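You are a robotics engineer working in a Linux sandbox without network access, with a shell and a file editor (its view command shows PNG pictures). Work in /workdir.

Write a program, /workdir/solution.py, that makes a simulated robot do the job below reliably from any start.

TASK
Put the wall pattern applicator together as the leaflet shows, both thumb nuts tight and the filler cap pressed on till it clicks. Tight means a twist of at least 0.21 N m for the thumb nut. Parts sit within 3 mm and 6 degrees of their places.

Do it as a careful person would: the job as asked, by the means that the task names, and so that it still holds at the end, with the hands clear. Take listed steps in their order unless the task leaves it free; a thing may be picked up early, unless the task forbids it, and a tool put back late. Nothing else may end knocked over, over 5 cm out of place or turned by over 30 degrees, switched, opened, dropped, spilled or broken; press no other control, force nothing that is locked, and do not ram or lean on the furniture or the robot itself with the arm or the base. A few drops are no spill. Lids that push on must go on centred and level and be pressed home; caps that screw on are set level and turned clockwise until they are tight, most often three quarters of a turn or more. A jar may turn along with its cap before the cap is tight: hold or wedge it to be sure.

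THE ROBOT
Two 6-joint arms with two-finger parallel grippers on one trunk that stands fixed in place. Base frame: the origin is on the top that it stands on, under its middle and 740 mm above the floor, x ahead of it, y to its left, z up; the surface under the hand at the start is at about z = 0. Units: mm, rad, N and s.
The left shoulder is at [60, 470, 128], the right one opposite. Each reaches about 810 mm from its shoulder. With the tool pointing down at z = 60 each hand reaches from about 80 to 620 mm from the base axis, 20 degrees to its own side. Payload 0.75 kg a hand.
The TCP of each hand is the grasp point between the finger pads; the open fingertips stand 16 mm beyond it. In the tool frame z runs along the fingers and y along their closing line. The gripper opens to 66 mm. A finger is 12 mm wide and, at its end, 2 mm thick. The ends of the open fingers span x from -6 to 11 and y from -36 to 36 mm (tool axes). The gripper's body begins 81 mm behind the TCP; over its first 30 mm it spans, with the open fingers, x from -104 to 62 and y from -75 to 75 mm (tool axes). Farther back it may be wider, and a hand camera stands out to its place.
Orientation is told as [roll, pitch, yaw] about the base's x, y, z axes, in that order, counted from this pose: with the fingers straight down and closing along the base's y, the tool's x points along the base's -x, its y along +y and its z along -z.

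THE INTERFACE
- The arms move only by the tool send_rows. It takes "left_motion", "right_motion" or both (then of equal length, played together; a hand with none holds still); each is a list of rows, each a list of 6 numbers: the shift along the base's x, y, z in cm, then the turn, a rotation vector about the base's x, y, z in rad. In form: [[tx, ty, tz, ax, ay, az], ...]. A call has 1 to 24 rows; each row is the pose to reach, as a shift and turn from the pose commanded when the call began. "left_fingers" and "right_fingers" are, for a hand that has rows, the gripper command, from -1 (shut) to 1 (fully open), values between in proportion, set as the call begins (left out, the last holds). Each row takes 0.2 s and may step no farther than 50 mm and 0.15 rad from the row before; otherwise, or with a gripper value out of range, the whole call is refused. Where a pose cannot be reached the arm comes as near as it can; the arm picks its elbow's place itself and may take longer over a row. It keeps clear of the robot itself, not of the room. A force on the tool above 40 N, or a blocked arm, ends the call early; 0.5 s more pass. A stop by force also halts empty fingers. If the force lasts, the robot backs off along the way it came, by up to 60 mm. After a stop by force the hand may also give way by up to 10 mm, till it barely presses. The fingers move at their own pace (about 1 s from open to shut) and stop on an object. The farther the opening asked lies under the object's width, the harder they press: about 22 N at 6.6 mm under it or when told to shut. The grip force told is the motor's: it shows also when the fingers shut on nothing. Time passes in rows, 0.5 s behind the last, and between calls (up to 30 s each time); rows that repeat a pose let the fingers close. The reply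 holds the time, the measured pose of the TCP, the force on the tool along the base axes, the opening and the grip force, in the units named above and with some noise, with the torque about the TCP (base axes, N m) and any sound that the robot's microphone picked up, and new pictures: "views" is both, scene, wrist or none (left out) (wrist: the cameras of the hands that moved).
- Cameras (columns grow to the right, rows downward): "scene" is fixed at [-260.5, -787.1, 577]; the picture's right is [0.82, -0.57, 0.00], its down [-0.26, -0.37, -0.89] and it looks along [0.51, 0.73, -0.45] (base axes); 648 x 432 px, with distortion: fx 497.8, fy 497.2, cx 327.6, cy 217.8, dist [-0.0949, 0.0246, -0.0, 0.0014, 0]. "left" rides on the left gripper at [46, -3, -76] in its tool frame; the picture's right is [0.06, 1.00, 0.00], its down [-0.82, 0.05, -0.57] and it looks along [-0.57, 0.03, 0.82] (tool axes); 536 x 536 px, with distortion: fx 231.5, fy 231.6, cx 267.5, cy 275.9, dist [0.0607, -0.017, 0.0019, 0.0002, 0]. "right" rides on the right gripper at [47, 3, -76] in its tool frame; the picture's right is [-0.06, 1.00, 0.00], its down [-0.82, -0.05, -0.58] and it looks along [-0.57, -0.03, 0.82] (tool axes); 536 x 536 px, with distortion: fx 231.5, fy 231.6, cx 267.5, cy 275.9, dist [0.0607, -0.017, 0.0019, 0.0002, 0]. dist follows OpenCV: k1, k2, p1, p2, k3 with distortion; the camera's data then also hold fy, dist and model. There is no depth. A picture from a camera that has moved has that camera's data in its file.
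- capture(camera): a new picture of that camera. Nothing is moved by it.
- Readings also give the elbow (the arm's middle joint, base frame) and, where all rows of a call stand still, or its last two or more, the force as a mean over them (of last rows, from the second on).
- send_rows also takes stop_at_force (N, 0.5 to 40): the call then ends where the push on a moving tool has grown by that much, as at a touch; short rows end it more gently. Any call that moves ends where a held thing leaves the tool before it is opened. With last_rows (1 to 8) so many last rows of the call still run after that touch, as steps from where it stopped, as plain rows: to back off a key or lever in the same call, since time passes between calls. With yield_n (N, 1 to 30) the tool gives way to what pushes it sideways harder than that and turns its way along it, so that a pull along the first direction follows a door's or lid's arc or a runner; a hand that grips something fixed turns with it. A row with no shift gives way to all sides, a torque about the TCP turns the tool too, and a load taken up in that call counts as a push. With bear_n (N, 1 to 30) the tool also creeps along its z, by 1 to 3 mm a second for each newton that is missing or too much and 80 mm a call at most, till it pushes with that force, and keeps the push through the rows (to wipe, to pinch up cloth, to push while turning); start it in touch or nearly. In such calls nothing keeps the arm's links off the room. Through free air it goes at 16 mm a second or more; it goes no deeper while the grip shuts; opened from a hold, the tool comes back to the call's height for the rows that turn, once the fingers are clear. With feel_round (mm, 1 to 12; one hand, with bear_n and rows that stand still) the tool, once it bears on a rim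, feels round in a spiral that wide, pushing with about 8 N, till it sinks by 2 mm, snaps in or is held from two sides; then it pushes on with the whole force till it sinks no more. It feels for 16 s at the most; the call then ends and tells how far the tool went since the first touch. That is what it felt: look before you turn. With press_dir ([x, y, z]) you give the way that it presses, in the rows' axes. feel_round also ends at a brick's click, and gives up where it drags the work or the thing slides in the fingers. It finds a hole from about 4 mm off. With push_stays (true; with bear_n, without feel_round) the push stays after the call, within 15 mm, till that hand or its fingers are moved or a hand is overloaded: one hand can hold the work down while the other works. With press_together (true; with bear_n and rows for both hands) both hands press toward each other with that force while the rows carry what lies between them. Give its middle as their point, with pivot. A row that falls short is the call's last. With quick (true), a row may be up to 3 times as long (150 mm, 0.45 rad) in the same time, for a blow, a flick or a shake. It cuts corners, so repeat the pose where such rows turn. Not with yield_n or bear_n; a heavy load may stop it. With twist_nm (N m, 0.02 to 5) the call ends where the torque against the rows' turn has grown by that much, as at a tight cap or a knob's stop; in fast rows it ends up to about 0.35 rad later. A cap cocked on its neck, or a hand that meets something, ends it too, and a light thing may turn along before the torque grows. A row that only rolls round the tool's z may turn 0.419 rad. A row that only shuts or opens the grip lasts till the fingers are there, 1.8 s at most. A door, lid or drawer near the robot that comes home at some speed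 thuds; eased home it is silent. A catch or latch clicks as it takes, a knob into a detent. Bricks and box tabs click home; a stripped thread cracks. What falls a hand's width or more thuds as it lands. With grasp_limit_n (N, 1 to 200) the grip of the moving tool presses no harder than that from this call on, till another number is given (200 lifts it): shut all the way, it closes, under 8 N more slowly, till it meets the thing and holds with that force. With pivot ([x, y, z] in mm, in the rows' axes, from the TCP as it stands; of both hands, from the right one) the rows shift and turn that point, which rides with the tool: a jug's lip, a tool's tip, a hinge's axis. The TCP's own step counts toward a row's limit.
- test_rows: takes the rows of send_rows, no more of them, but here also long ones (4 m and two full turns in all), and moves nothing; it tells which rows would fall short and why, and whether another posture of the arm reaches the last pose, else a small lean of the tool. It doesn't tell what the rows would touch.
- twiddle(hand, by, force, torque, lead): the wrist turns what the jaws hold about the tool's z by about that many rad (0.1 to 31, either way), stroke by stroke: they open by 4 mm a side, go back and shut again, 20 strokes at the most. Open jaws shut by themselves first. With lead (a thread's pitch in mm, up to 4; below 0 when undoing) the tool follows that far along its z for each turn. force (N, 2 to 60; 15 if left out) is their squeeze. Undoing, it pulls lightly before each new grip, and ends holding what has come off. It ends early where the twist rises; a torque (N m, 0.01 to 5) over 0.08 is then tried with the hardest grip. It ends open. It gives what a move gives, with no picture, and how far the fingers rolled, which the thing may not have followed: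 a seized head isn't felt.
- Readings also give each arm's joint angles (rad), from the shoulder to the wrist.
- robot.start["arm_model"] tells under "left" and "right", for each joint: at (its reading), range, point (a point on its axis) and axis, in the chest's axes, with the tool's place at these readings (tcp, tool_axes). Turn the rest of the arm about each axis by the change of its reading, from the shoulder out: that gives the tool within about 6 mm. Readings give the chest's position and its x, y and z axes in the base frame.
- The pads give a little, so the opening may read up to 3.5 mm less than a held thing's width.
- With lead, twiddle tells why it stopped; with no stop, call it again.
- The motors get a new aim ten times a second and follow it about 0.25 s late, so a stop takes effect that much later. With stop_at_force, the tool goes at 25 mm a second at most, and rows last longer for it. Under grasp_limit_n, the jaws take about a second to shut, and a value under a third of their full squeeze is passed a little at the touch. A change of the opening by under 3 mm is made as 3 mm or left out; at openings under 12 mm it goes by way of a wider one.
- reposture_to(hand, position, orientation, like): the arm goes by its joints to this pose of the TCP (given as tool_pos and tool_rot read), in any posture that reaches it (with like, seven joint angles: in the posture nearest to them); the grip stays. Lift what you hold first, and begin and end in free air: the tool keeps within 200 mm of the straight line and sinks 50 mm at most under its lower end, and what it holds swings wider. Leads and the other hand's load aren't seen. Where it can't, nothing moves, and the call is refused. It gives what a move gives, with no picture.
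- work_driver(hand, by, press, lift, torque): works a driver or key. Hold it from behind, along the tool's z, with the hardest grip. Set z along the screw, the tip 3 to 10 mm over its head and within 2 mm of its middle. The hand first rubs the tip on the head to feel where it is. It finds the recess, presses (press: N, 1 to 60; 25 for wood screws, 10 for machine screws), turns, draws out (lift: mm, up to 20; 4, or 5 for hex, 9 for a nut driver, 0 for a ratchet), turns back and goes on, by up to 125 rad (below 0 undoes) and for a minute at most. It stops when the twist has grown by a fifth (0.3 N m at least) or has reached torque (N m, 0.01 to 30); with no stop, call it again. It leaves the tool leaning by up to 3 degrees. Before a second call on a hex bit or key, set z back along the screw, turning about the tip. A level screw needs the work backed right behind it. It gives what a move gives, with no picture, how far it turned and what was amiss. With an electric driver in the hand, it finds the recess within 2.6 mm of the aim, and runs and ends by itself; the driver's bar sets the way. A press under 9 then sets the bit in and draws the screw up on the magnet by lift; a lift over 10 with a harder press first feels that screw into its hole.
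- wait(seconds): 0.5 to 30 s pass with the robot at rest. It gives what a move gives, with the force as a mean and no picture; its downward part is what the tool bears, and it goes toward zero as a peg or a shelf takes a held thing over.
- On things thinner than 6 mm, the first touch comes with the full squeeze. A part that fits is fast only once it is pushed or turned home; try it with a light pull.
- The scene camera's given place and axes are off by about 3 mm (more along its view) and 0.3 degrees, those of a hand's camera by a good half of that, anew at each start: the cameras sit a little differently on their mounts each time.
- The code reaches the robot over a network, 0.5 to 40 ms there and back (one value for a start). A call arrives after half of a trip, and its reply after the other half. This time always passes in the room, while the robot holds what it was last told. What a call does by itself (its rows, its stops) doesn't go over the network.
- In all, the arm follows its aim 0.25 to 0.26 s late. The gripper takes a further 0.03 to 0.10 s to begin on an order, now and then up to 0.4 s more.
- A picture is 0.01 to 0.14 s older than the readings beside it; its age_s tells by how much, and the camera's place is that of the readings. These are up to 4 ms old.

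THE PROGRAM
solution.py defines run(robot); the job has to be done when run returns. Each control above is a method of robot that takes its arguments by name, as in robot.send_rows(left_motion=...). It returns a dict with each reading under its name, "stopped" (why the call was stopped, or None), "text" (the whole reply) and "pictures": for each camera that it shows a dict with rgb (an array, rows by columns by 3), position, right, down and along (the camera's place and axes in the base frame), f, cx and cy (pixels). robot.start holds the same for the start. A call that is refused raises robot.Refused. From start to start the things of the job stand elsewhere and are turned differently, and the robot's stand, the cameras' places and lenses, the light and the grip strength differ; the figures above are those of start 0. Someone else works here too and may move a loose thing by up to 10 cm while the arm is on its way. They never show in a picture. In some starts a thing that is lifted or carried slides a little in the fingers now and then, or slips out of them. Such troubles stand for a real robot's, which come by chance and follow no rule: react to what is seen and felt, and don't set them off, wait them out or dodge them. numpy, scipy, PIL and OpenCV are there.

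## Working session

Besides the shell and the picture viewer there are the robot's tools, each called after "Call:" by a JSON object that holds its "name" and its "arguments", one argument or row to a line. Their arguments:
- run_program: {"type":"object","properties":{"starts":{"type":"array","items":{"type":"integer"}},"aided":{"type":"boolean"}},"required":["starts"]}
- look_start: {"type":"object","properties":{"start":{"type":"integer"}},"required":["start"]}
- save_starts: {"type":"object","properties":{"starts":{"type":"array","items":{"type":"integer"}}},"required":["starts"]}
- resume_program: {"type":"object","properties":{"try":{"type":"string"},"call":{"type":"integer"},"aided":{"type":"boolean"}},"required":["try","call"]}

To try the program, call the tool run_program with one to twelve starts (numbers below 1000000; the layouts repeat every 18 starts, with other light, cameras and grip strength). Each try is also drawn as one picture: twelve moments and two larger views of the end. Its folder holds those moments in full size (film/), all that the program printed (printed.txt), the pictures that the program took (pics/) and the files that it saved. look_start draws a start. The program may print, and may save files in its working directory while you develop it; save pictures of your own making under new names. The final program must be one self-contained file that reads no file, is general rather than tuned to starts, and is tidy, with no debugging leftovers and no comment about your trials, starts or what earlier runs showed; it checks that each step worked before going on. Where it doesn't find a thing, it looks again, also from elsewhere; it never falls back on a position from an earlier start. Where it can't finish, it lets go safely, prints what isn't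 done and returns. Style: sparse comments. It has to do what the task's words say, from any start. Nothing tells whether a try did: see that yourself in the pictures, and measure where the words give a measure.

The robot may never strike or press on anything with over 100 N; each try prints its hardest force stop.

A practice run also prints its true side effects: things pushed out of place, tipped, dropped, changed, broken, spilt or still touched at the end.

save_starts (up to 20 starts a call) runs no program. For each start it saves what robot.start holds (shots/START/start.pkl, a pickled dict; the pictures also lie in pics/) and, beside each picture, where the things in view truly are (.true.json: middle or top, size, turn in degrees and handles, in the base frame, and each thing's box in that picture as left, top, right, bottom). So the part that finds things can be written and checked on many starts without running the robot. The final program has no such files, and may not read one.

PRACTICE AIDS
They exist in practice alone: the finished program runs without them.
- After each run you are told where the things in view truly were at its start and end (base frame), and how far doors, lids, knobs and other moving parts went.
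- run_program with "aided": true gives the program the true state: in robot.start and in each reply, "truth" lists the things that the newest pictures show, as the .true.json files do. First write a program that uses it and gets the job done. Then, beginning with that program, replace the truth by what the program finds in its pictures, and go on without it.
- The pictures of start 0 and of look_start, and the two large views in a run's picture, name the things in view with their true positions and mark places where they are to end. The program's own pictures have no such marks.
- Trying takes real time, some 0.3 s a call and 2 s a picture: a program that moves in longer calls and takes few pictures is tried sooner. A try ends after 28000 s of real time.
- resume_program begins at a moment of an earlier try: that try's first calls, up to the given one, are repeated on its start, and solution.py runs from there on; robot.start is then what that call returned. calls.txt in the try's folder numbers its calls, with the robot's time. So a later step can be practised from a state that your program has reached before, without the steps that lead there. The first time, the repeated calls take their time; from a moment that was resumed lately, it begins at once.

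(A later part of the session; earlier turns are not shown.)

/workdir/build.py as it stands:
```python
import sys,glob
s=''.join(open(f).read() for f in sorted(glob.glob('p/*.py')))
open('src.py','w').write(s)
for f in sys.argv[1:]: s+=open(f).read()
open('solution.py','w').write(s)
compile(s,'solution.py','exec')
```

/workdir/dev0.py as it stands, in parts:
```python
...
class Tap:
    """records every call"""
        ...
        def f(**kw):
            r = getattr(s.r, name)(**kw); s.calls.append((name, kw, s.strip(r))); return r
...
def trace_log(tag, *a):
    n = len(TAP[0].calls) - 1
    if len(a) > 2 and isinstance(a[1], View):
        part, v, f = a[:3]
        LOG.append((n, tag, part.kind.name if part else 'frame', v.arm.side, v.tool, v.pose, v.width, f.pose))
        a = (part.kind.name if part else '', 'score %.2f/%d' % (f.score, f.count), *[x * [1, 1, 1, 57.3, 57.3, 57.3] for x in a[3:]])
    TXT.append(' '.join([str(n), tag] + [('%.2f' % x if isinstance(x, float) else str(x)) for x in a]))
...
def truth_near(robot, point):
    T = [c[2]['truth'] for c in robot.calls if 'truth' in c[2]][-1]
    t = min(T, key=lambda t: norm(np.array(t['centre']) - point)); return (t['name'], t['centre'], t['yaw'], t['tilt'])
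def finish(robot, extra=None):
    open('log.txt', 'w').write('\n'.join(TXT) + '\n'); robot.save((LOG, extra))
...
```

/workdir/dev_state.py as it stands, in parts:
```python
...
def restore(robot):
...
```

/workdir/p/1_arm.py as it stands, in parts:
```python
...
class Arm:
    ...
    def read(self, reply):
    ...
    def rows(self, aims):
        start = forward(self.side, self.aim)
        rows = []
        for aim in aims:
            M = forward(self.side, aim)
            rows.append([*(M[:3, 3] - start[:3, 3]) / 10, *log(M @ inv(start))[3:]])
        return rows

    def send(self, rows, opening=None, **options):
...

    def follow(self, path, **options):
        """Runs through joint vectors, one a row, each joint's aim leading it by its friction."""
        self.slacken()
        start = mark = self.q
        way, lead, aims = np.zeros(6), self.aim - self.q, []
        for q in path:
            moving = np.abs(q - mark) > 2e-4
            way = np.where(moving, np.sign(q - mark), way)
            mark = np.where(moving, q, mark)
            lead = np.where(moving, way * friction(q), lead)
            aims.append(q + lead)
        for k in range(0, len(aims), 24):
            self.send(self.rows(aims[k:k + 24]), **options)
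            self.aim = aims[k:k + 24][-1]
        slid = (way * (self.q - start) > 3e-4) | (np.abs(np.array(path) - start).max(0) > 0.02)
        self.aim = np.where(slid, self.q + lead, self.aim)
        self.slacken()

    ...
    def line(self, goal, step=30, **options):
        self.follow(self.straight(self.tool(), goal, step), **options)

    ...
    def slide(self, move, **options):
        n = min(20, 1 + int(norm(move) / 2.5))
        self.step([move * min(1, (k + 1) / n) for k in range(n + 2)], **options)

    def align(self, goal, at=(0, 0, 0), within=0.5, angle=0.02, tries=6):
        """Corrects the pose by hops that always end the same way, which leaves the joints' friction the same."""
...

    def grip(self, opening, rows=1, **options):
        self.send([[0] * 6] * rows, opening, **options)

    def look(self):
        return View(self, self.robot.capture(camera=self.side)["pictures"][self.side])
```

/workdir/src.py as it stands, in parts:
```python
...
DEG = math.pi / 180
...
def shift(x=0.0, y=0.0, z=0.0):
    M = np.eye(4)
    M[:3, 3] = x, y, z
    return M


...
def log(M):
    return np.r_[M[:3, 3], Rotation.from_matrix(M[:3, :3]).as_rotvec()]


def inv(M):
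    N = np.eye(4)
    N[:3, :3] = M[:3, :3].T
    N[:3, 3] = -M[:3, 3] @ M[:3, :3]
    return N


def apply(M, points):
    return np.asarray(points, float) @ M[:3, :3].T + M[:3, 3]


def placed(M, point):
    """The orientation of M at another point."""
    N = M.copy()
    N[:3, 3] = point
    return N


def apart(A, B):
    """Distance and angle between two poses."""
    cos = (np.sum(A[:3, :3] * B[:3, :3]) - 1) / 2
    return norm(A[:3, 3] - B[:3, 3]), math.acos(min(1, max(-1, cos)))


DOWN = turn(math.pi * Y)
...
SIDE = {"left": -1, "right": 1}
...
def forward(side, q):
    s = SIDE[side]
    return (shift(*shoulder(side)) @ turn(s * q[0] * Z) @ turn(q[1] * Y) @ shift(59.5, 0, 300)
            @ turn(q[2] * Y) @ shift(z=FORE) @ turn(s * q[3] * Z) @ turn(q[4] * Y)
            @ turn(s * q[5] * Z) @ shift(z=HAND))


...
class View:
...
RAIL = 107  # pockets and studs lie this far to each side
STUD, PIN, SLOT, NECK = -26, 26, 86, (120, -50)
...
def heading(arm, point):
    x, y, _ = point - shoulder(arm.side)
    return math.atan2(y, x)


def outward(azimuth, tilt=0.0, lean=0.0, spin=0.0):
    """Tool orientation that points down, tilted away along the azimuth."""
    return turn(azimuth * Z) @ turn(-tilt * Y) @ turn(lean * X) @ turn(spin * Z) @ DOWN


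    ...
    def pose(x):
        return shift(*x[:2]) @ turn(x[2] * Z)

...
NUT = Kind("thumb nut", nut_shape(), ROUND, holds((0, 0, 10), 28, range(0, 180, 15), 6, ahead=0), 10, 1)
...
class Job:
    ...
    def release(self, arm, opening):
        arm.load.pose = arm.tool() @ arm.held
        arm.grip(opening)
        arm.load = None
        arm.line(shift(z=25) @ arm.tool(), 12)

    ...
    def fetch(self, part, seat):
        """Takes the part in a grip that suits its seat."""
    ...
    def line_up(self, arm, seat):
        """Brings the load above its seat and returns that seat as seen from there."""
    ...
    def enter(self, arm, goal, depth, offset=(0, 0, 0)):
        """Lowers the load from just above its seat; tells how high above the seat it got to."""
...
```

View /workdir/v/a.png

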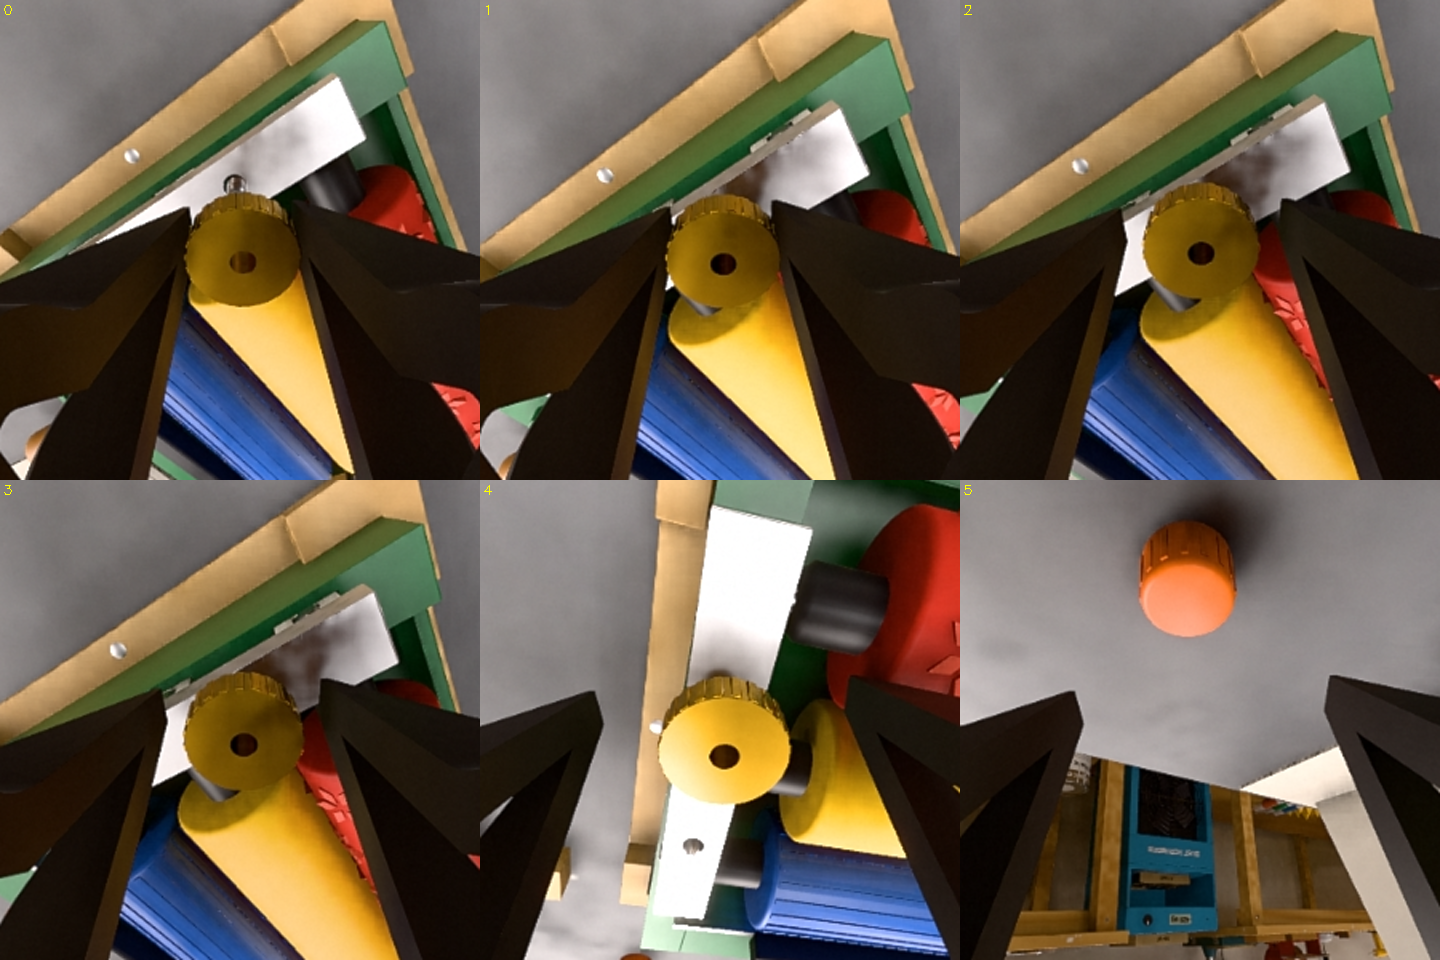

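```bash
cd /workdir
python3 - <<'E'
s=open('p/1_arm.py').read()
s=s.replace("""            aims.append(q + lead)
""","""            last = aims[-1] if aims else self.aim
            distance, angle = apart(forward(self.side, last), forward(self.side, q + lead))
            n = 1 + int(max(distance / 47, angle / 0.14))
            aims += [last + (q + lead - last) * (k + 1) / n for k in range(n)]
""")
s=s.replace("""    def grip(self,""","""    def roll(self, angle, pace, sink=0.0, **options):
        \"\"\"Turns the last joint alone, clockwise from above for a positive angle.\"\"\"
        axis, n = forward(self.side, self.aim)[:3, 2], math.ceil(abs(angle) / pace)
        self.send([[*-sink * t / 10 * Z, *angle * t * axis] for t in np.arange(1, n + 1) / n], **options)
        self.aim[5] += SIDE[self.side] * angle

    def grip(self,""")
open('p/1_arm.py','w').write(s)
E
cat > dev_d.py <<'E'
def say(arm): return [l for l in arm.text.split('\n') if not l.startswith(('left_', 'right_', 'chest', 'left j', 'right j')) or 'moment' in l and arm.side in l]
def run(robot):
    robot = TAP[0] = Tap(robot)
    try:
        job = restore(robot); N = lambda n: [p for p in job.parts if p.name == n]
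        for p, (s, x) in zip(N('bearing block'), itertools.product((1, -1), (52, 0, -52))): p.pose = job.frame @ shift(x, s * RAIL, 44)
        for n, x in (('sponge', 0), ('pattern', -52), ('scoop', 52)): N(n + ' roller')[0].pose = job.frame @ shift(x, 0, 60.5)
        N('paint wiper')[0].pose = job.frame @ shift(SLOT, 0, 40.5)
        for p, s in zip(N('keeper bar'), (1, -1)): p.pose = job.frame @ shift(0, s * RAIL, 70)
        H = lambda: (log(inv(goal) @ arm.tool() @ held) * [1, 1, 1, 57, 57, 57], arm.force, arm.width, '%.2f' % arm.q[5], say(arm))
        def attempt(tag, f):
            try: f(); trace_log(tag, *H()); return True
            except (Trouble, robot.Refused) as e: trace_log(tag, 'STOP', e, *H()); return False
        def truth(): arm.look(); trace_log('truth', truth_near(robot, goal[:3, 3] + 8 * Z))
        try:
            cap = N('filler cap')[0]
            arm, hold, seat = job.fetch(cap, shift(*NECK, 56))
            goal = job.line_up(arm, seat); held = arm.held
            job.enter(arm, goal, 2)
            for k in range(5): attempt('down', lambda: arm.slide(-3 * Z))
            truth()
            job.release(arm, 45); truth(); cap.pose = goal
            tool = placed(outward(heading(arm, goal[:3, 3]), 0), goal[:3, 3] + 50 * Z) @ shift(-3.5); held = shift(3.5, 0, 16.6) @ DOWN
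            arm.line(shift(z=12) @ tool, opening=0); arm.align(tool, 16 * Z); truth()
            for k in range(14):
                attempt('press', lambda: arm.slide(-4 * Z))
                if 'click' in arm.text or arm.force[2] > 33: break
            for k in range(2): attempt('more', lambda: arm.slide(-3 * Z))
            arm.line(shift(z=30) @ tool); arm.grip(66); truth()
        except Trouble as e: trace_log('TROUBLE', e); arm.grip(66); arm.load = None
        for nut, s in zip(sorted(N('thumb nut'), key=lambda p: -p.pose[1, 3]), (-1, 1)):
            try:
                arm, hold, seat = job.fetch(nut, shift(STUD, s * RAIL, 80))
                goal = job.line_up(arm, seat); held = arm.held
                job.enter(arm, goal, 2)
                for k in range(2): attempt('down', lambda: arm.slide(-3.5 * Z))
                sg = SIDE[arm.side]
                for k in range(9):
                    ok = attempt('turn', lambda: arm.roll(2.7 - sg * arm.q[5], 0.4, twist_nm=0.15))
                    if not ok and 'twist' not in arm.text and not arm.stopped: ok = attempt('turn', lambda: arm.roll(min(3.3, 2.7 - sg * arm.q[5]), 0.14, twist_nm=0.15))
                    truth()
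                    if not ok: break
                    arm.grip(38); arm.load = None
                    attempt('back', lambda: arm.roll(-2.7 - sg * arm.q[5], 0.4))
                    tool = placed(arm.tool(), goal[:3, 3] + (4 + 16.6 + max(0, 4 - k)) * Z)
                    arm.align(tool, 12 * Z, 1.0, 0.05); arm.grip(0); trace_log('regrip', *H())
                for t in (0.15, 0.25, 0.35, 0.5):
                    if sg * arm.q[5] > 2:
                        arm.grip(38); arm.roll(-2, 0.14); arm.grip(0)
                    attempt('tight %.2f' % t, lambda: arm.roll(0.7, 0.04, twist_nm=t)); truth()
                arm.grip(45); arm.load = None; arm.line(shift(z=30) @ arm.tool()); nut.pose = goal; truth()
            except Trouble as e: trace_log('TROUBLE', e); arm.grip(66); arm.load = None
            break
    except Exception: trace_log(traceback.format_exc())
    finally: finish(robot)
E
python3 build.py dev0.py dev_state.py dev_d.py
```

```text
(no output)
```

Call:
{"name": "resume_program", "arguments": {
  "try": "015_start0",
  "call": 467,
  "aided": true
}}

```text
start 0: the program ran to its end; ended at 988 s after 63 calls; force stops 0; side effects: none; picture: runs/018_start0/film.png
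truly, at the start (base frame, mm): bearing block middle [219.0, -264.0, 13.0], turned 48.0 degrees; bearing block middle [549.0, -219.0, 13.0], turned -92.0 degrees; bearing block middle [115.0, -191.0, 13.0], turned -117.0 degrees; bearing block middle [62.0, -175.0, 13.0], turned -22.0 degrees; bearing block middle [322.0, -322.0, 13.0], turned -143.0 degrees; bearing block middle [384.0, -97.0, 13.0], turned -116.0 degrees; pattern roller middle [351.0, 375.0, 40.0], turned -90.0 degrees; sponge roller middle [441.0, 375.0, 40.0], turned -90.0 degrees; scoop roller middle [261.0, 375.0, 40.0], turned -90.0 degrees; keeper bar middle [436.0, -403.0, 5.0], turned 70.0 degrees; keeper bar middle [299.0, -157.0, 5.0], turned -165.0 degrees; paint wiper middle [461.0, -210.0, 28.0], turned -90.0 degrees; thumb nut middle [610.0, -180.0, 8.0], turned 58.0 degrees; thumb nut middle [135.0, 62.0, 8.0], turned 88.0 degrees; filler cap middle [584.0, -39.0, 8.0], turned -50.0 degrees; applicator frame middle [387.0, 80.0, 48.0], turned -90.0 degrees
truly, at the end (base frame, mm): bearing block middle [314.0, -26.0, 57.0], turned -91.0 degrees; bearing block middle [366.0, -27.0, 57.0], turned -90.0 degrees; bearing block middle [263.0, -27.0, 57.0], turned -90.0 degrees; bearing block middle [366.0, 187.0, 57.0], turned 90.0 degrees; pattern roller middle [263.0, 81.0, 61.0], turned -90.0 degrees; sponge roller middle [314.0, 81.0, 61.0], turned -90.0 degrees; scoop roller middle [366.0, 84.0, 64.0], turned -90.0 degrees; keeper bar middle [314.0, -27.0, 75.0], turned 89.0 degrees; keeper bar middle [315.0, 187.0, 77.0], turned 92.0 degrees; paint wiper middle [402.0, 81.0, 63.0], turned -90.0 degrees; thumb nut middle [610.0, -180.0, 8.0], turned 58.0 degrees; thumb nut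 middle [289.0, -27.0, 93.0], turned -90.0 degrees; filler cap middle [435.0, 30.0, 66.0], turned -99.0 degrees; applicator frame middle [387.0, 80.0, 48.0], turned -90.0 degrees
```

```bash
cd /workdir; cat runs/018_start0/log.txt
```

```text
0 plan filler cap True right 3.12 1.00 [432.4   26.54  56.  ]
6 pick filler cap score 0.53/111 [-1.41 -0.72 -1.36  0.    0.    0.  ]
15 gripped 26.50 21.90 [-4.55 -0.17 -4.8  -0.   -0.   -0.  ]
17 slide? filler cap score 0.81/31 [-2.07  0.06  3.54 -0.02  2.02  0.  ]
17 load filler cap score 0.81/31 [-2.07  0.06  3.54 -0.02  2.02  0.  ]
17 frame  score 0.94/62 [ 0.91 -0.08 -0.59 -0.01  0.03 -0.07]
24 aligned [0.95 0.47 4.54] [ 0.97 -0.58  0.12]
25 entered [ 0.94  0.14  5.37  0.96 -0.59  0.2 ] [1.3 0.9 1.8]
26 down [ 2.11 -0.09  4.79  1.05 -0.77  0.22] [0.5 2.  2.3] 26.50 1.26 ['t: 928.4', 'right_moment: [-0.02, 0.02, -0.01]']
27 down [ 3.16 -0.36  1.6   1.23 -0.9   0.21] [ 2.   2.5 -0.3] 26.50 1.26 ['t: 929.7', 'right_moment: [-0.03, -0.04, -0.03]']
28 down [ 3.74 -0.65  0.5   1.23 -0.89  0.22] [-0.1  1.1  0.9] 26.50 1.27 ['t: 931.0', 'right_moment: [-0.02, 0.01, 0.02]']
29 down [ 4.33 -0.14 -0.67  1.41 -1.09  0.13] [0.1 2.1 6. ] 26.50 1.27 ['t: 932.3', 'right_moment: [-0.09, 0.07, 0.0]']
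30 down [ 4.59 -0.03 -0.84  1.4  -1.2   0.14] [-1.8  1.2  7.5] 26.50 1.27 ['t: 933.6', 'right_moment: [-0.17, 0.09, -0.04]']
31 truth ('filler cap', [435.0, 30.0, 65.0], -98.0, 1)
34 truth ('filler cap', [434.0, 30.0, 66.0], -100.0, 0)
34 TROUBLE out of reach
35 plan thumb nut True right 0.00 0.00 [286.16 -29.85  80.  ]
39 pick thumb nut score 0.95/134 [-0.47  0.83  0.15  0.    0.    0.  ]
44 gripped 27.20 21.90 [ 1.06  0.47  1.6   0.01  0.01 -0.01]
46 load thumb nut score 0.80/46 [ 0.04 -0.04  0.08 -0.03  0.21  0.01]
46 frame  score 0.94/101 [ 1.25  0.6  -0.73 -0.03 -0.11  0.06]
52 aligned [ 0.08 -0.49  1.27] [-0.66 -0.26  0.08]
53 entered [ 0.14  0.87  8.17 -0.72 -0.26  0.02] [-0.1  1.4  1.4]
54 down [-0.07  0.27  5.67 -0.83 -0.26  0.04] [-0.4  0.3  1.1] 27.20 0.08 ['t: 974.7', 'right_moment: [-0.04, 0.06, -0.06]']
55 down [ 0.07  0.34  4.75 -0.83 -0.38  0.05] [-0.8  0.2  7.3] 27.20 0.08 ['t: 976.0', 'right_moment: [-0.16, 0.02, -0.03]']
56 turn [  -0.35    0.78    4.37   -0.84    4.02 -148.56] [1.3 1.9 1.1] 27.20 2.70 ['t: 977.9', 'right_moment: [0.15, -0.06, 0.04]']
57 truth ('thumb nut', [288.0, -28.0, 93.0], -89.0, 0)
59 back STOP stopped in row 10 (right hand): the arm was blocked (hand on something outside); the commanded pose is now the measured one [-0.43 -3.55 -8.19 -0.5  -2.01 -2.49] [0.4 2.4 3.8] 51.00 0.10 ['t: 981.4', 'right_moment: [-0.03, -0.02, -1.22]', 'stops so far: 1', 'stopped in row 10 (right hand): the arm was blocked (hand on something outside); the commanded pose is now the measured one']
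62 TROUBLE stopped in row 4 (right hand): the held thing left the tool; the commanded pose is now the measured one
```

```bash
cd /workdir; python3 - <<'E'
s=open('p/1_arm.py').read()
s=s.replace("""    def follow(self,""","""    def relax(self):
        \"\"\"Takes any push off the tool and leaves it where it is.\"\"\"
        aim = self.q.copy()
        n = 1 + int(apart(forward(self.side, self.aim), forward(self.side, aim))[0] / 12)
        self.send(self.rows(np.linspace(self.aim, aim, n + 1)[1:]))
        self.aim = aim

    def follow(self,""")
open('p/1_arm.py','w').write(s)
E
cat > dev_d.py <<'E'
def say(arm): return [l for l in arm.text.split('\n') if not l.startswith(('left_', 'right_', 'chest', 'left j', 'right j')) or 'moment' in l and arm.side in l]
def run(robot):
    robot = TAP[0] = Tap(robot)
    try:
        job = restore(robot); N = lambda n: [p for p in job.parts if p.name == n]
        for p, (s, x) in zip(N('bearing block'), itertools.product((1, -1), (52, 0, -52))): p.pose = job.frame @ shift(x, s * RAIL, 44)
        for n, x in (('sponge', 0), ('pattern', -52), ('scoop', 52)): N(n + ' roller')[0].pose = job.frame @ shift(x, 0, 60.5)
        N('paint wiper')[0].pose = job.frame @ shift(SLOT, 0, 40.5)
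        for p, s in zip(N('keeper bar'), (1, -1)): p.pose = job.frame @ shift(0, s * RAIL, 70)
        H = lambda: (apply(arm.tool(), at) - goal[:3, 3], arm.force, arm.width, '%.2f' % arm.q[5], say(arm))
        def attempt(tag, f):
            try: f(); trace_log(tag, *H()); return True
            except (Trouble, robot.Refused) as e: trace_log(tag, 'STOP', e, *H()); return False
        def truth(): arm.look(); trace_log('truth', truth_near(robot, goal[:3, 3] + 8 * Z))
        for nut, s in zip(sorted(N('thumb nut'), key=lambda p: -p.pose[1, 3]), (-1, 1)):
            try:
                arm, hold, seat = job.fetch(nut, shift(STUD, s * RAIL, 80))
                goal = job.line_up(arm, seat); at = 16.6 * Z
                job.enter(arm, goal, 2)
                for k in range(2): attempt('down', lambda: arm.slide(-3 * Z))
                sg = SIDE[arm.side]
                for k in range(9):
                    ok = attempt('turn', lambda: arm.roll(2.7 - sg * arm.q[5], 0.4, twist_nm=0.15))
                    attempt('relax', arm.relax)
                    truth()
                    if not ok: break
                    arm.grip(42); arm.load = None
                    attempt('back', lambda: arm.roll(-2.7 - sg * arm.q[5], 0.4, -6))
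                    tool = placed(arm.tool(), goal[:3, 3] + (7 + 16.6) * Z)
                    arm.align(tool, 12 * Z, 1.2, 0.05); attempt('aligned', arm.relax); arm.grip(0); trace_log('regrip', *H())
                for t in (0.15, 0.25, 0.35, 0.5, 1.0):
                    if sg * arm.q[5] > 2:
                        arm.grip(42); arm.roll(-2.5, 0.4); arm.grip(0)
                    attempt('tight %.2f' % t, lambda: arm.roll(0.7, 0.04, twist_nm=t)); truth()
                arm.relax(); arm.grip(45); arm.load = None; arm.line(shift(z=30) @ arm.tool()); nut.pose = goal; truth()
            except Trouble as e: trace_log('TROUBLE', e); arm.grip(66); arm.load = None
            break
        try:
            cap = N('filler cap')[0]
            arm, hold, seat = job.fetch(cap, shift(*NECK, 56))
            goal = job.line_up(arm, seat)
            job.enter(arm, goal, 2)
            for k in range(2): attempt('down', lambda: arm.slide(-3 * Z))
            arm.relax(); job.release(arm, 45); truth(); cap.pose = goal
            at = np.array([3.5, 0, 16.6])
            tool = placed(outward(heading(arm, goal[:3, 3]), 20 * DEG), goal[:3, 3] + 23 * Z) @ shift(*-at)
            arm.line(shift(z=15) @ tool, opening=0); arm.align(tool, at); truth()
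            for k in range(14):
                attempt('press', lambda: arm.slide(-4 * Z))
                if 'click' in arm.text or arm.force[2] > 33: break
            for k in range(2): attempt('more', lambda: arm.slide(-3 * Z))
            arm.relax(); arm.line(shift(z=30) @ tool); arm.grip(66); truth()
        except Trouble as e: trace_log('TROUBLE', e); arm.grip(66); arm.load = None
    except Exception: trace_log(traceback.format_exc())
    finally: finish(robot)
E
python3 build.py dev0.py dev_state.py dev_d.py
```

```text
(no output)
```

Call:
{"name": "resume_program", "arguments": {
  "try": "015_start0",
  "call": 467,
  "aided": true
}}

```text
start 0: the program ran to its end; ended at 1089 s after 126 calls; force stops 0; side effects: none; picture: runs/019_start0/film.png
truly, at the start (base frame, mm): bearing block middle [219.0, -264.0, 13.0], turned 48.0 degrees; bearing block middle [549.0, -219.0, 13.0], turned -92.0 degrees; bearing block middle [115.0, -191.0, 13.0], turned -117.0 degrees; bearing block middle [62.0, -175.0, 13.0], turned -22.0 degrees; bearing block middle [322.0, -322.0, 13.0], turned -143.0 degrees; bearing block middle [384.0, -97.0, 13.0], turned -116.0 degrees; pattern roller middle [351.0, 375.0, 40.0], turned -90.0 degrees; sponge roller middle [441.0, 375.0, 40.0], turned -90.0 degrees; scoop roller middle [261.0, 375.0, 40.0], turned -90.0 degrees; keeper bar middle [436.0, -403.0, 5.0], turned 70.0 degrees; keeper bar middle [299.0, -157.0, 5.0], turned -165.0 degrees; paint wiper middle [461.0, -210.0, 28.0], turned -90.0 degrees; thumb nut middle [610.0, -180.0, 8.0], turned 58.0 degrees; thumb nut middle [135.0, 62.0, 8.0], turned 88.0 degrees; filler cap middle [584.0, -39.0, 8.0], turned -50.0 degrees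; applicator frame middle [387.0, 80.0, 48.0], turned -90.0 degrees
truly, at the end (base frame, mm): bearing block middle [315.0, -27.0, 57.0], turned -90.0 degrees; bearing block middle [367.0, -27.0, 57.0], turned -90.0 degrees; bearing block middle [315.0, 187.0, 57.0], turned 90.0 degrees; bearing block middle [264.0, -28.0, 57.0], turned -90.0 degrees; pattern roller middle [263.0, 81.0, 61.0], turned -90.0 degrees; sponge roller middle [315.0, 81.0, 61.0], turned -90.0 degrees; scoop roller middle [367.0, 79.0, 61.0], turned -90.0 degrees; keeper bar middle [316.0, -27.0, 75.0], turned 92.0 degrees; keeper bar middle [315.0, 187.0, 75.0], turned 92.0 degrees; paint wiper middle [401.0, 81.0, 63.0], turned -90.0 degrees; thumb nut middle [610.0, -180.0, 8.0], turned 58.0 degrees; thumb nut middle [290.0, -27.0, 93.0], turned 4.0 degrees; filler cap middle [435.0, 30.0, 64.0], turned -88.0 degrees; applicator frame middle [387.0, 80.0, 48.0], turned -90.0 degrees; applicator leaflet middle [624.0, 320.0, 133.0], turned -90.0 degrees
```

```bash
cd /workdir; cat runs/019_start0/log.txt
```

```text
0 plan thumb nut True right 0.00 0.00 [286.16 -29.85  80.  ]
6 pick thumb nut score 0.92/132 [-0.4   0.95 -0.17  0.    0.    0.  ]
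11 gripped 26.90 21.80 [ 1.05 -0.17 -0.37  0.    0.   -0.01]
13 slide? thumb nut score 0.82/44 [ 0.28 -0.09 -0.84 -0.04  0.88  0.02]
13 load thumb nut score 0.77/44 [-0.09 -0.08 -0.12 -0.03  0.03  0.01]
13 frame  score 0.98/106 [ 1.07  0.71  0.39 -0.06 -0.02  0.04]
17 aligned [0.4  0.19 1.88] [-0.99  0.07  0.23]
18 entered [-0.13  0.04  9.98 -1.1   0.13  0.27] [1.8 2.7 1. ]
19 down [-0.33 -1.04 12.09] [ 0.3  1.4 -0.8] 26.90 0.08 ['t: 909.5', 'right_moment: [-0.08, 0.0, 0.0]']
20 down [-0.71 -1.14 10.06] [1.2 2.5 3. ] 26.50 0.08 ['t: 910.8', 'right_moment: [-0.08, -0.02, 0.02]']
21 turn [ 0.17  0.69 10.21] [ 1.8  3.5 -4.1] 26.50 2.71 ['t: 912.9', 'right_moment: [0.21, -0.1, 0.06]']
22 relax [ 0.06  0.09 10.53] [-2.1 -2.  -7.4] 26.50 2.72 ['t: 913.7', 'right_moment: [0.14, -0.03, -0.02]']
23 truth ('thumb nut', [289.0, -28.0, 94.0], -77.0, 0)
25 back [ 0.79 -0.9  23.52] [-1.5 -4.9  0.2] 42.50 -2.70 ['t: 917.9', 'right_moment: [0.04, 0.01, -0.02]']
28 aligned [-3.65 -2.85 17.04] [-2.2 -4.4 -0.5] 42.50 -2.72 ['t: 923.9', 'right_moment: [0.04, -0.01, -0.01]']
29 regrip [-2.7  -2.4  17.29] [-2.2 -1.3  2.6] 27.20 -2.72 ['t: 925.0', 'right_moment: [-0.13, -0.09, -0.01]']
30 turn [-0.01 -1.69 15.97] [ 0.5 -1.   0. ] 26.50 2.69 ['t: 928.7', 'right_moment: [0.09, -0.02, 0.07]']
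31 relax [ 0.04 -0.73 18.94] [-2.5 -1.2 -7.8] 26.50 2.70 ['t: 929.5', 'right_moment: [0.21, -0.09, -0.07]']
32 truth ('thumb nut', [288.0, -27.0, 95.0], -15.0, 1)
34 back [ 0.3  -2.74 35.2 ] [-1.5 -2.8 -0.4] 42.50 -2.69 ['t: 934.0', 'right_moment: [0.04, 0.0, -0.02]']
37 aligned [-4.14 -2.04 25.32] [-2.3 -5.5  0.1] 42.50 -2.71 ['t: 940.0', 'right_moment: [0.0, -0.02, 0.01]']
38 regrip [-3.14 -0.45 24.84] [0.1 0.7 0.8] 0.00 -2.71 ['t: 941.1', 'right_moment: [-0.02, 0.05, 0.06]']
39 turn [-1.45 -1.9  24.68] [0.4 2.  0.3] 0.00 2.70 ['t: 944.7', 'right_moment: [-0.07, 0.01, 0.06]']
40 relax [ 1.08 -2.93 43.3 ] [-2.7 -5.8 -1.2] 0.00 2.70 ['t: 945.6', 'right_moment: [0.03, 0.02, -0.03]']
41 truth ('thumb nut', [288.0, -27.0, 93.0], -16.0, 0)
43 back [ 0.35  1.27 48.56] [-1.5 -4.9 -1.6] 42.20 -2.69 ['t: 950.3', 'right_moment: [0.31, -0.14, 0.01]']
47 aligned [-0.1   7.01 25.47] [-4.3 -6.5 -4.5] 42.20 -2.70 ['t: 959.1', 'right_moment: [1.29, -0.65, -0.06]']
48 regrip [-0.68  9.54 24.64] [ 0.5  1.6 -0.7] 0.00 -2.70 ['t: 960.5', 'right_moment: [1.2, -0.59, -0.04]']
49 turn [ 4.4  11.05 27.2 ] [-3.5 -8.6 -5. ] 0.00 2.69 ['t: 963.9', 'right_moment: [1.7, -0.87, 0.03]']
50 relax STOP the arm fell short [ 5.23 12.89 26.97] [-3.7 -7.1 -5.2] 0.00 2.69 ['t: 964.6', 'right_moment: [1.85, -0.91, 0.04]', 'right hand out of reach, approached as far as the arm can: row 1 (row 1: joint 5 at its end (1 is at the shoulder); short by 11.0 mm and 0.017 rad)']
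51 truth ('thumb nut', [289.0, -27.0, 93.0], -20.0, 0)
53 back [-3.22 -2.48 36.61] [-4.1 -6.1 -1.4] 41.80 -2.67 ['t: 969.2', 'right_moment: [0.29, -0.13, -0.02]']
56 aligned [-13.07 -20.66   9.  ] [ 2.6  6.6 -0.3] 41.80 -2.68 ['t: 975.2', 'right_moment: [-0.03, 0.01, 0.04]']
57 regrip [-18.71 -18.95   9.93] [-0.8  3.8 -0.5] 17.70 -2.68 ['t: 976.3', 'right_moment: [-0.04, 0.02, 0.07]']
58 turn STOP stopped in row 3 (right hand): the held thing left the tool; the commanded pose is now the measured one [-29.74 -13.34  10.55] [-1.4 -1.4  0.3] 0.00 -1.77 ['t: 977.8', 'right_moment: [0.01, -0.05, 0.0]', 'stopped in row 3 (right hand): the held thing left the tool; the commanded pose is now the measured one']
59 relax [-29.74 -13.34  10.55] [-1.  -1.4 -0.3] 0.00 -1.77 ['t: 978.5', 'right_moment: [0.01, -0.03, -0.02]']
60 truth ('thumb nut', [290.0, -27.0, 93.0], 4.0, 0)
61 tight 0.15 [-27.61 -15.13  13.6 ] [-2.6 -5.  -1.7] 0.00 -1.08 ['t: 982.6', 'right_moment: [0.05, -0.01, 0.0]']
62 truth ('thumb nut', [290.0, -27.0, 93.0], 4.0, 0)
63 tight 0.25 [-27.03 -14.64  13.28] [-0.3 -0.4 -0.5] 0.00 -0.38 ['t: 987.0', 'right_moment: [-0.03, 0.03, 0.05]']
64 truth ('thumb nut', [290.0, -27.0, 93.0], 4.0, 0)
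65 tight 0.35 [-27.67 -14.66  13.74] [-2.4 -5.6 -0.2] 0.00 0.32 ['t: 991.1', 'right_moment: [0.09, 0.02, 0.04]']
66 truth ('thumb nut', [290.0, -27.0, 93.0], 4.0, 0)
67 tight 0.50 [-30.3  -13.54  14.13] [-1.  -2.6 -0.4] 0.00 1.03 ['t: 995.2', 'right_moment: [-0.02, 0.01, 0.02]']
68 truth ('thumb nut', [290.0, -27.0, 93.0], 4.0, 0)
69 tight 1.00 [-32.26 -11.83  13.16] [-1.  -2.3 -0.4] 0.00 1.73 ['t: 999.4', 'right_moment: [0.08, 0.03, 0.0]']
70 truth ('thumb nut', [290.0, -27.0, 93.0], 4.0, 0)
72 TROUBLE out of reach
73 plan filler cap True right 3.12 1.00 [432.4   26.54  56.  ]
78 pick filler cap score 0.67/110 [-1.23 -0.84 -1.36  0.    0.    0.  ]
83 gripped 26.90 22.00 [-1.71  0.35 -1.59  0.   -0.01  0.  ]
85 slide? filler cap score 0.86/29 [-2.39 -0.04  3.9  -0.    1.53  0.01]
85 load filler cap score 0.86/29 [-2.39 -0.04  3.9  -0.    1.53  0.01]
85 frame  score 0.91/57 [ 0.51 -0.59 -0.39  0.02  0.01 -0.1 ]
92 aligned [ 0.33 -0.65  0.05] [ 0.18 -0.17 -0.52]
93 entered [ 0.77 -0.23  6.96  0.37 -0.3  -0.42] [0.3 0.5 0.6]
94 down [ 2.05 -0.12 16.32] [0.6 0.2 3. ] 26.90 1.26 ['t: 1043.8', 'right_moment: [-0.07, 0.05, 0.03]']
95 down [ 3.01 -0.29 15.31] [1.2 1.4 1.1] 26.90 1.26 ['t: 1045.1', 'right_moment: [-0.05, 0.01, 0.02]']
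99 truth ('filler cap', [435.0, 30.0, 66.0], -89.0, 0)
106 truth ('filler cap', [435.0, 29.0, 66.0], -89.0, 0)
107 press [ 0.38  0.6  22.45] [1.  2.7 1.5] 0.00 0.03 ['t: 1065.2', 'right_moment: [-0.04, 0.02, 0.01]']
108 press [ 0.85  0.86 19.04] [2.4 1.8 3.7] 0.00 0.03 ['t: 1066.6', 'right_moment: [-0.07, 0.02, -0.01]']
109 press [ 1.17  0.99 18.81] [1.1 1.4 7.3] 0.00 0.03 ['t: 1067.9', 'right_moment: [-0.13, 0.05, -0.05]']
110 press [ 1.18  1.04 18.71] [-0.2 -0.6  8.7] 0.00 0.03 ['t: 1069.2', 'right_moment: [-0.15, 0.08, 0.01]']
111 press [ 1.3   1.11 18.7 ] [-0.3 -1.2  9.2] 0.00 0.03 ['t: 1070.5', 'right_moment: [-0.21, 0.11, -0.01]']
112 press [ 1.75  2.   18.77] [-1.7 -1.6 12.3] 0.00 0.03 ['t: 1071.8', 'right_moment: [-0.2, 0.11, -0.04]']
113 press [ 1.65  2.07 18.66] [-3.3 -3.2 13.5] 0.00 0.02 ['t: 1073.1', 'right_moment: [-0.22, 0.14, 0.01]']
114 press [ 2.64  3.12 18.41] [-3.3 -4.6 15.8] 0.00 0.02 ['t: 1074.4', 'right_moment: [-0.25, 0.12, 0.01]']
115 press [ 3.19  3.91 18.1 ] [-3.3 -3.5 16.4] 0.00 0.02 ['t: 1075.8', 'right_moment: [-0.23, 0.13, 0.01]']
116 press [ 3.62  4.72 17.98] [-3.3 -4.2 18.6] 0.00 0.02 ['t: 1077.1', 'right_moment: [-0.23, 0.13, 0.01]']
117 press [ 4.01  5.25 17.96] [-4.3 -5.3 19.6] 0.00 0.02 ['t: 1078.4', 'right_moment: [-0.27, 0.16, 0.0]']
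118 press [ 4.11  5.17 17.24] [-4.6 -7.3 22.9] 0.00 0.02 ['t: 1079.7', 'right_moment: [-0.34, 0.18, -0.02]', 'heard: snap']
119 press [ 5.04  6.07 17.23] [-6.4 -6.8 25.5] 0.00 0.02 ['t: 1081.0', 'right_moment: [-0.36, 0.26, 0.0]']
120 press [ 5.67  7.   17.22] [-5.4 -8.6 26.9] 0.00 0.02 ['t: 1082.3', 'right_moment: [-0.37, 0.22, -0.02]']
121 more [ 5.96  7.92 17.09] [-6.9 -9.3 29.1] 0.00 0.02 ['t: 1083.6', 'right_moment: [-0.39, 0.24, -0.01]']
122 more [ 6.58  8.75 16.98] [-6.5 -9.  31.9] 0.00 0.02 ['t: 1084.9', 'right_moment: [-0.42, 0.24, -0.03]']
126 truth ('filler cap', [435.0, 30.0, 64.0], -88.0, 0)
```

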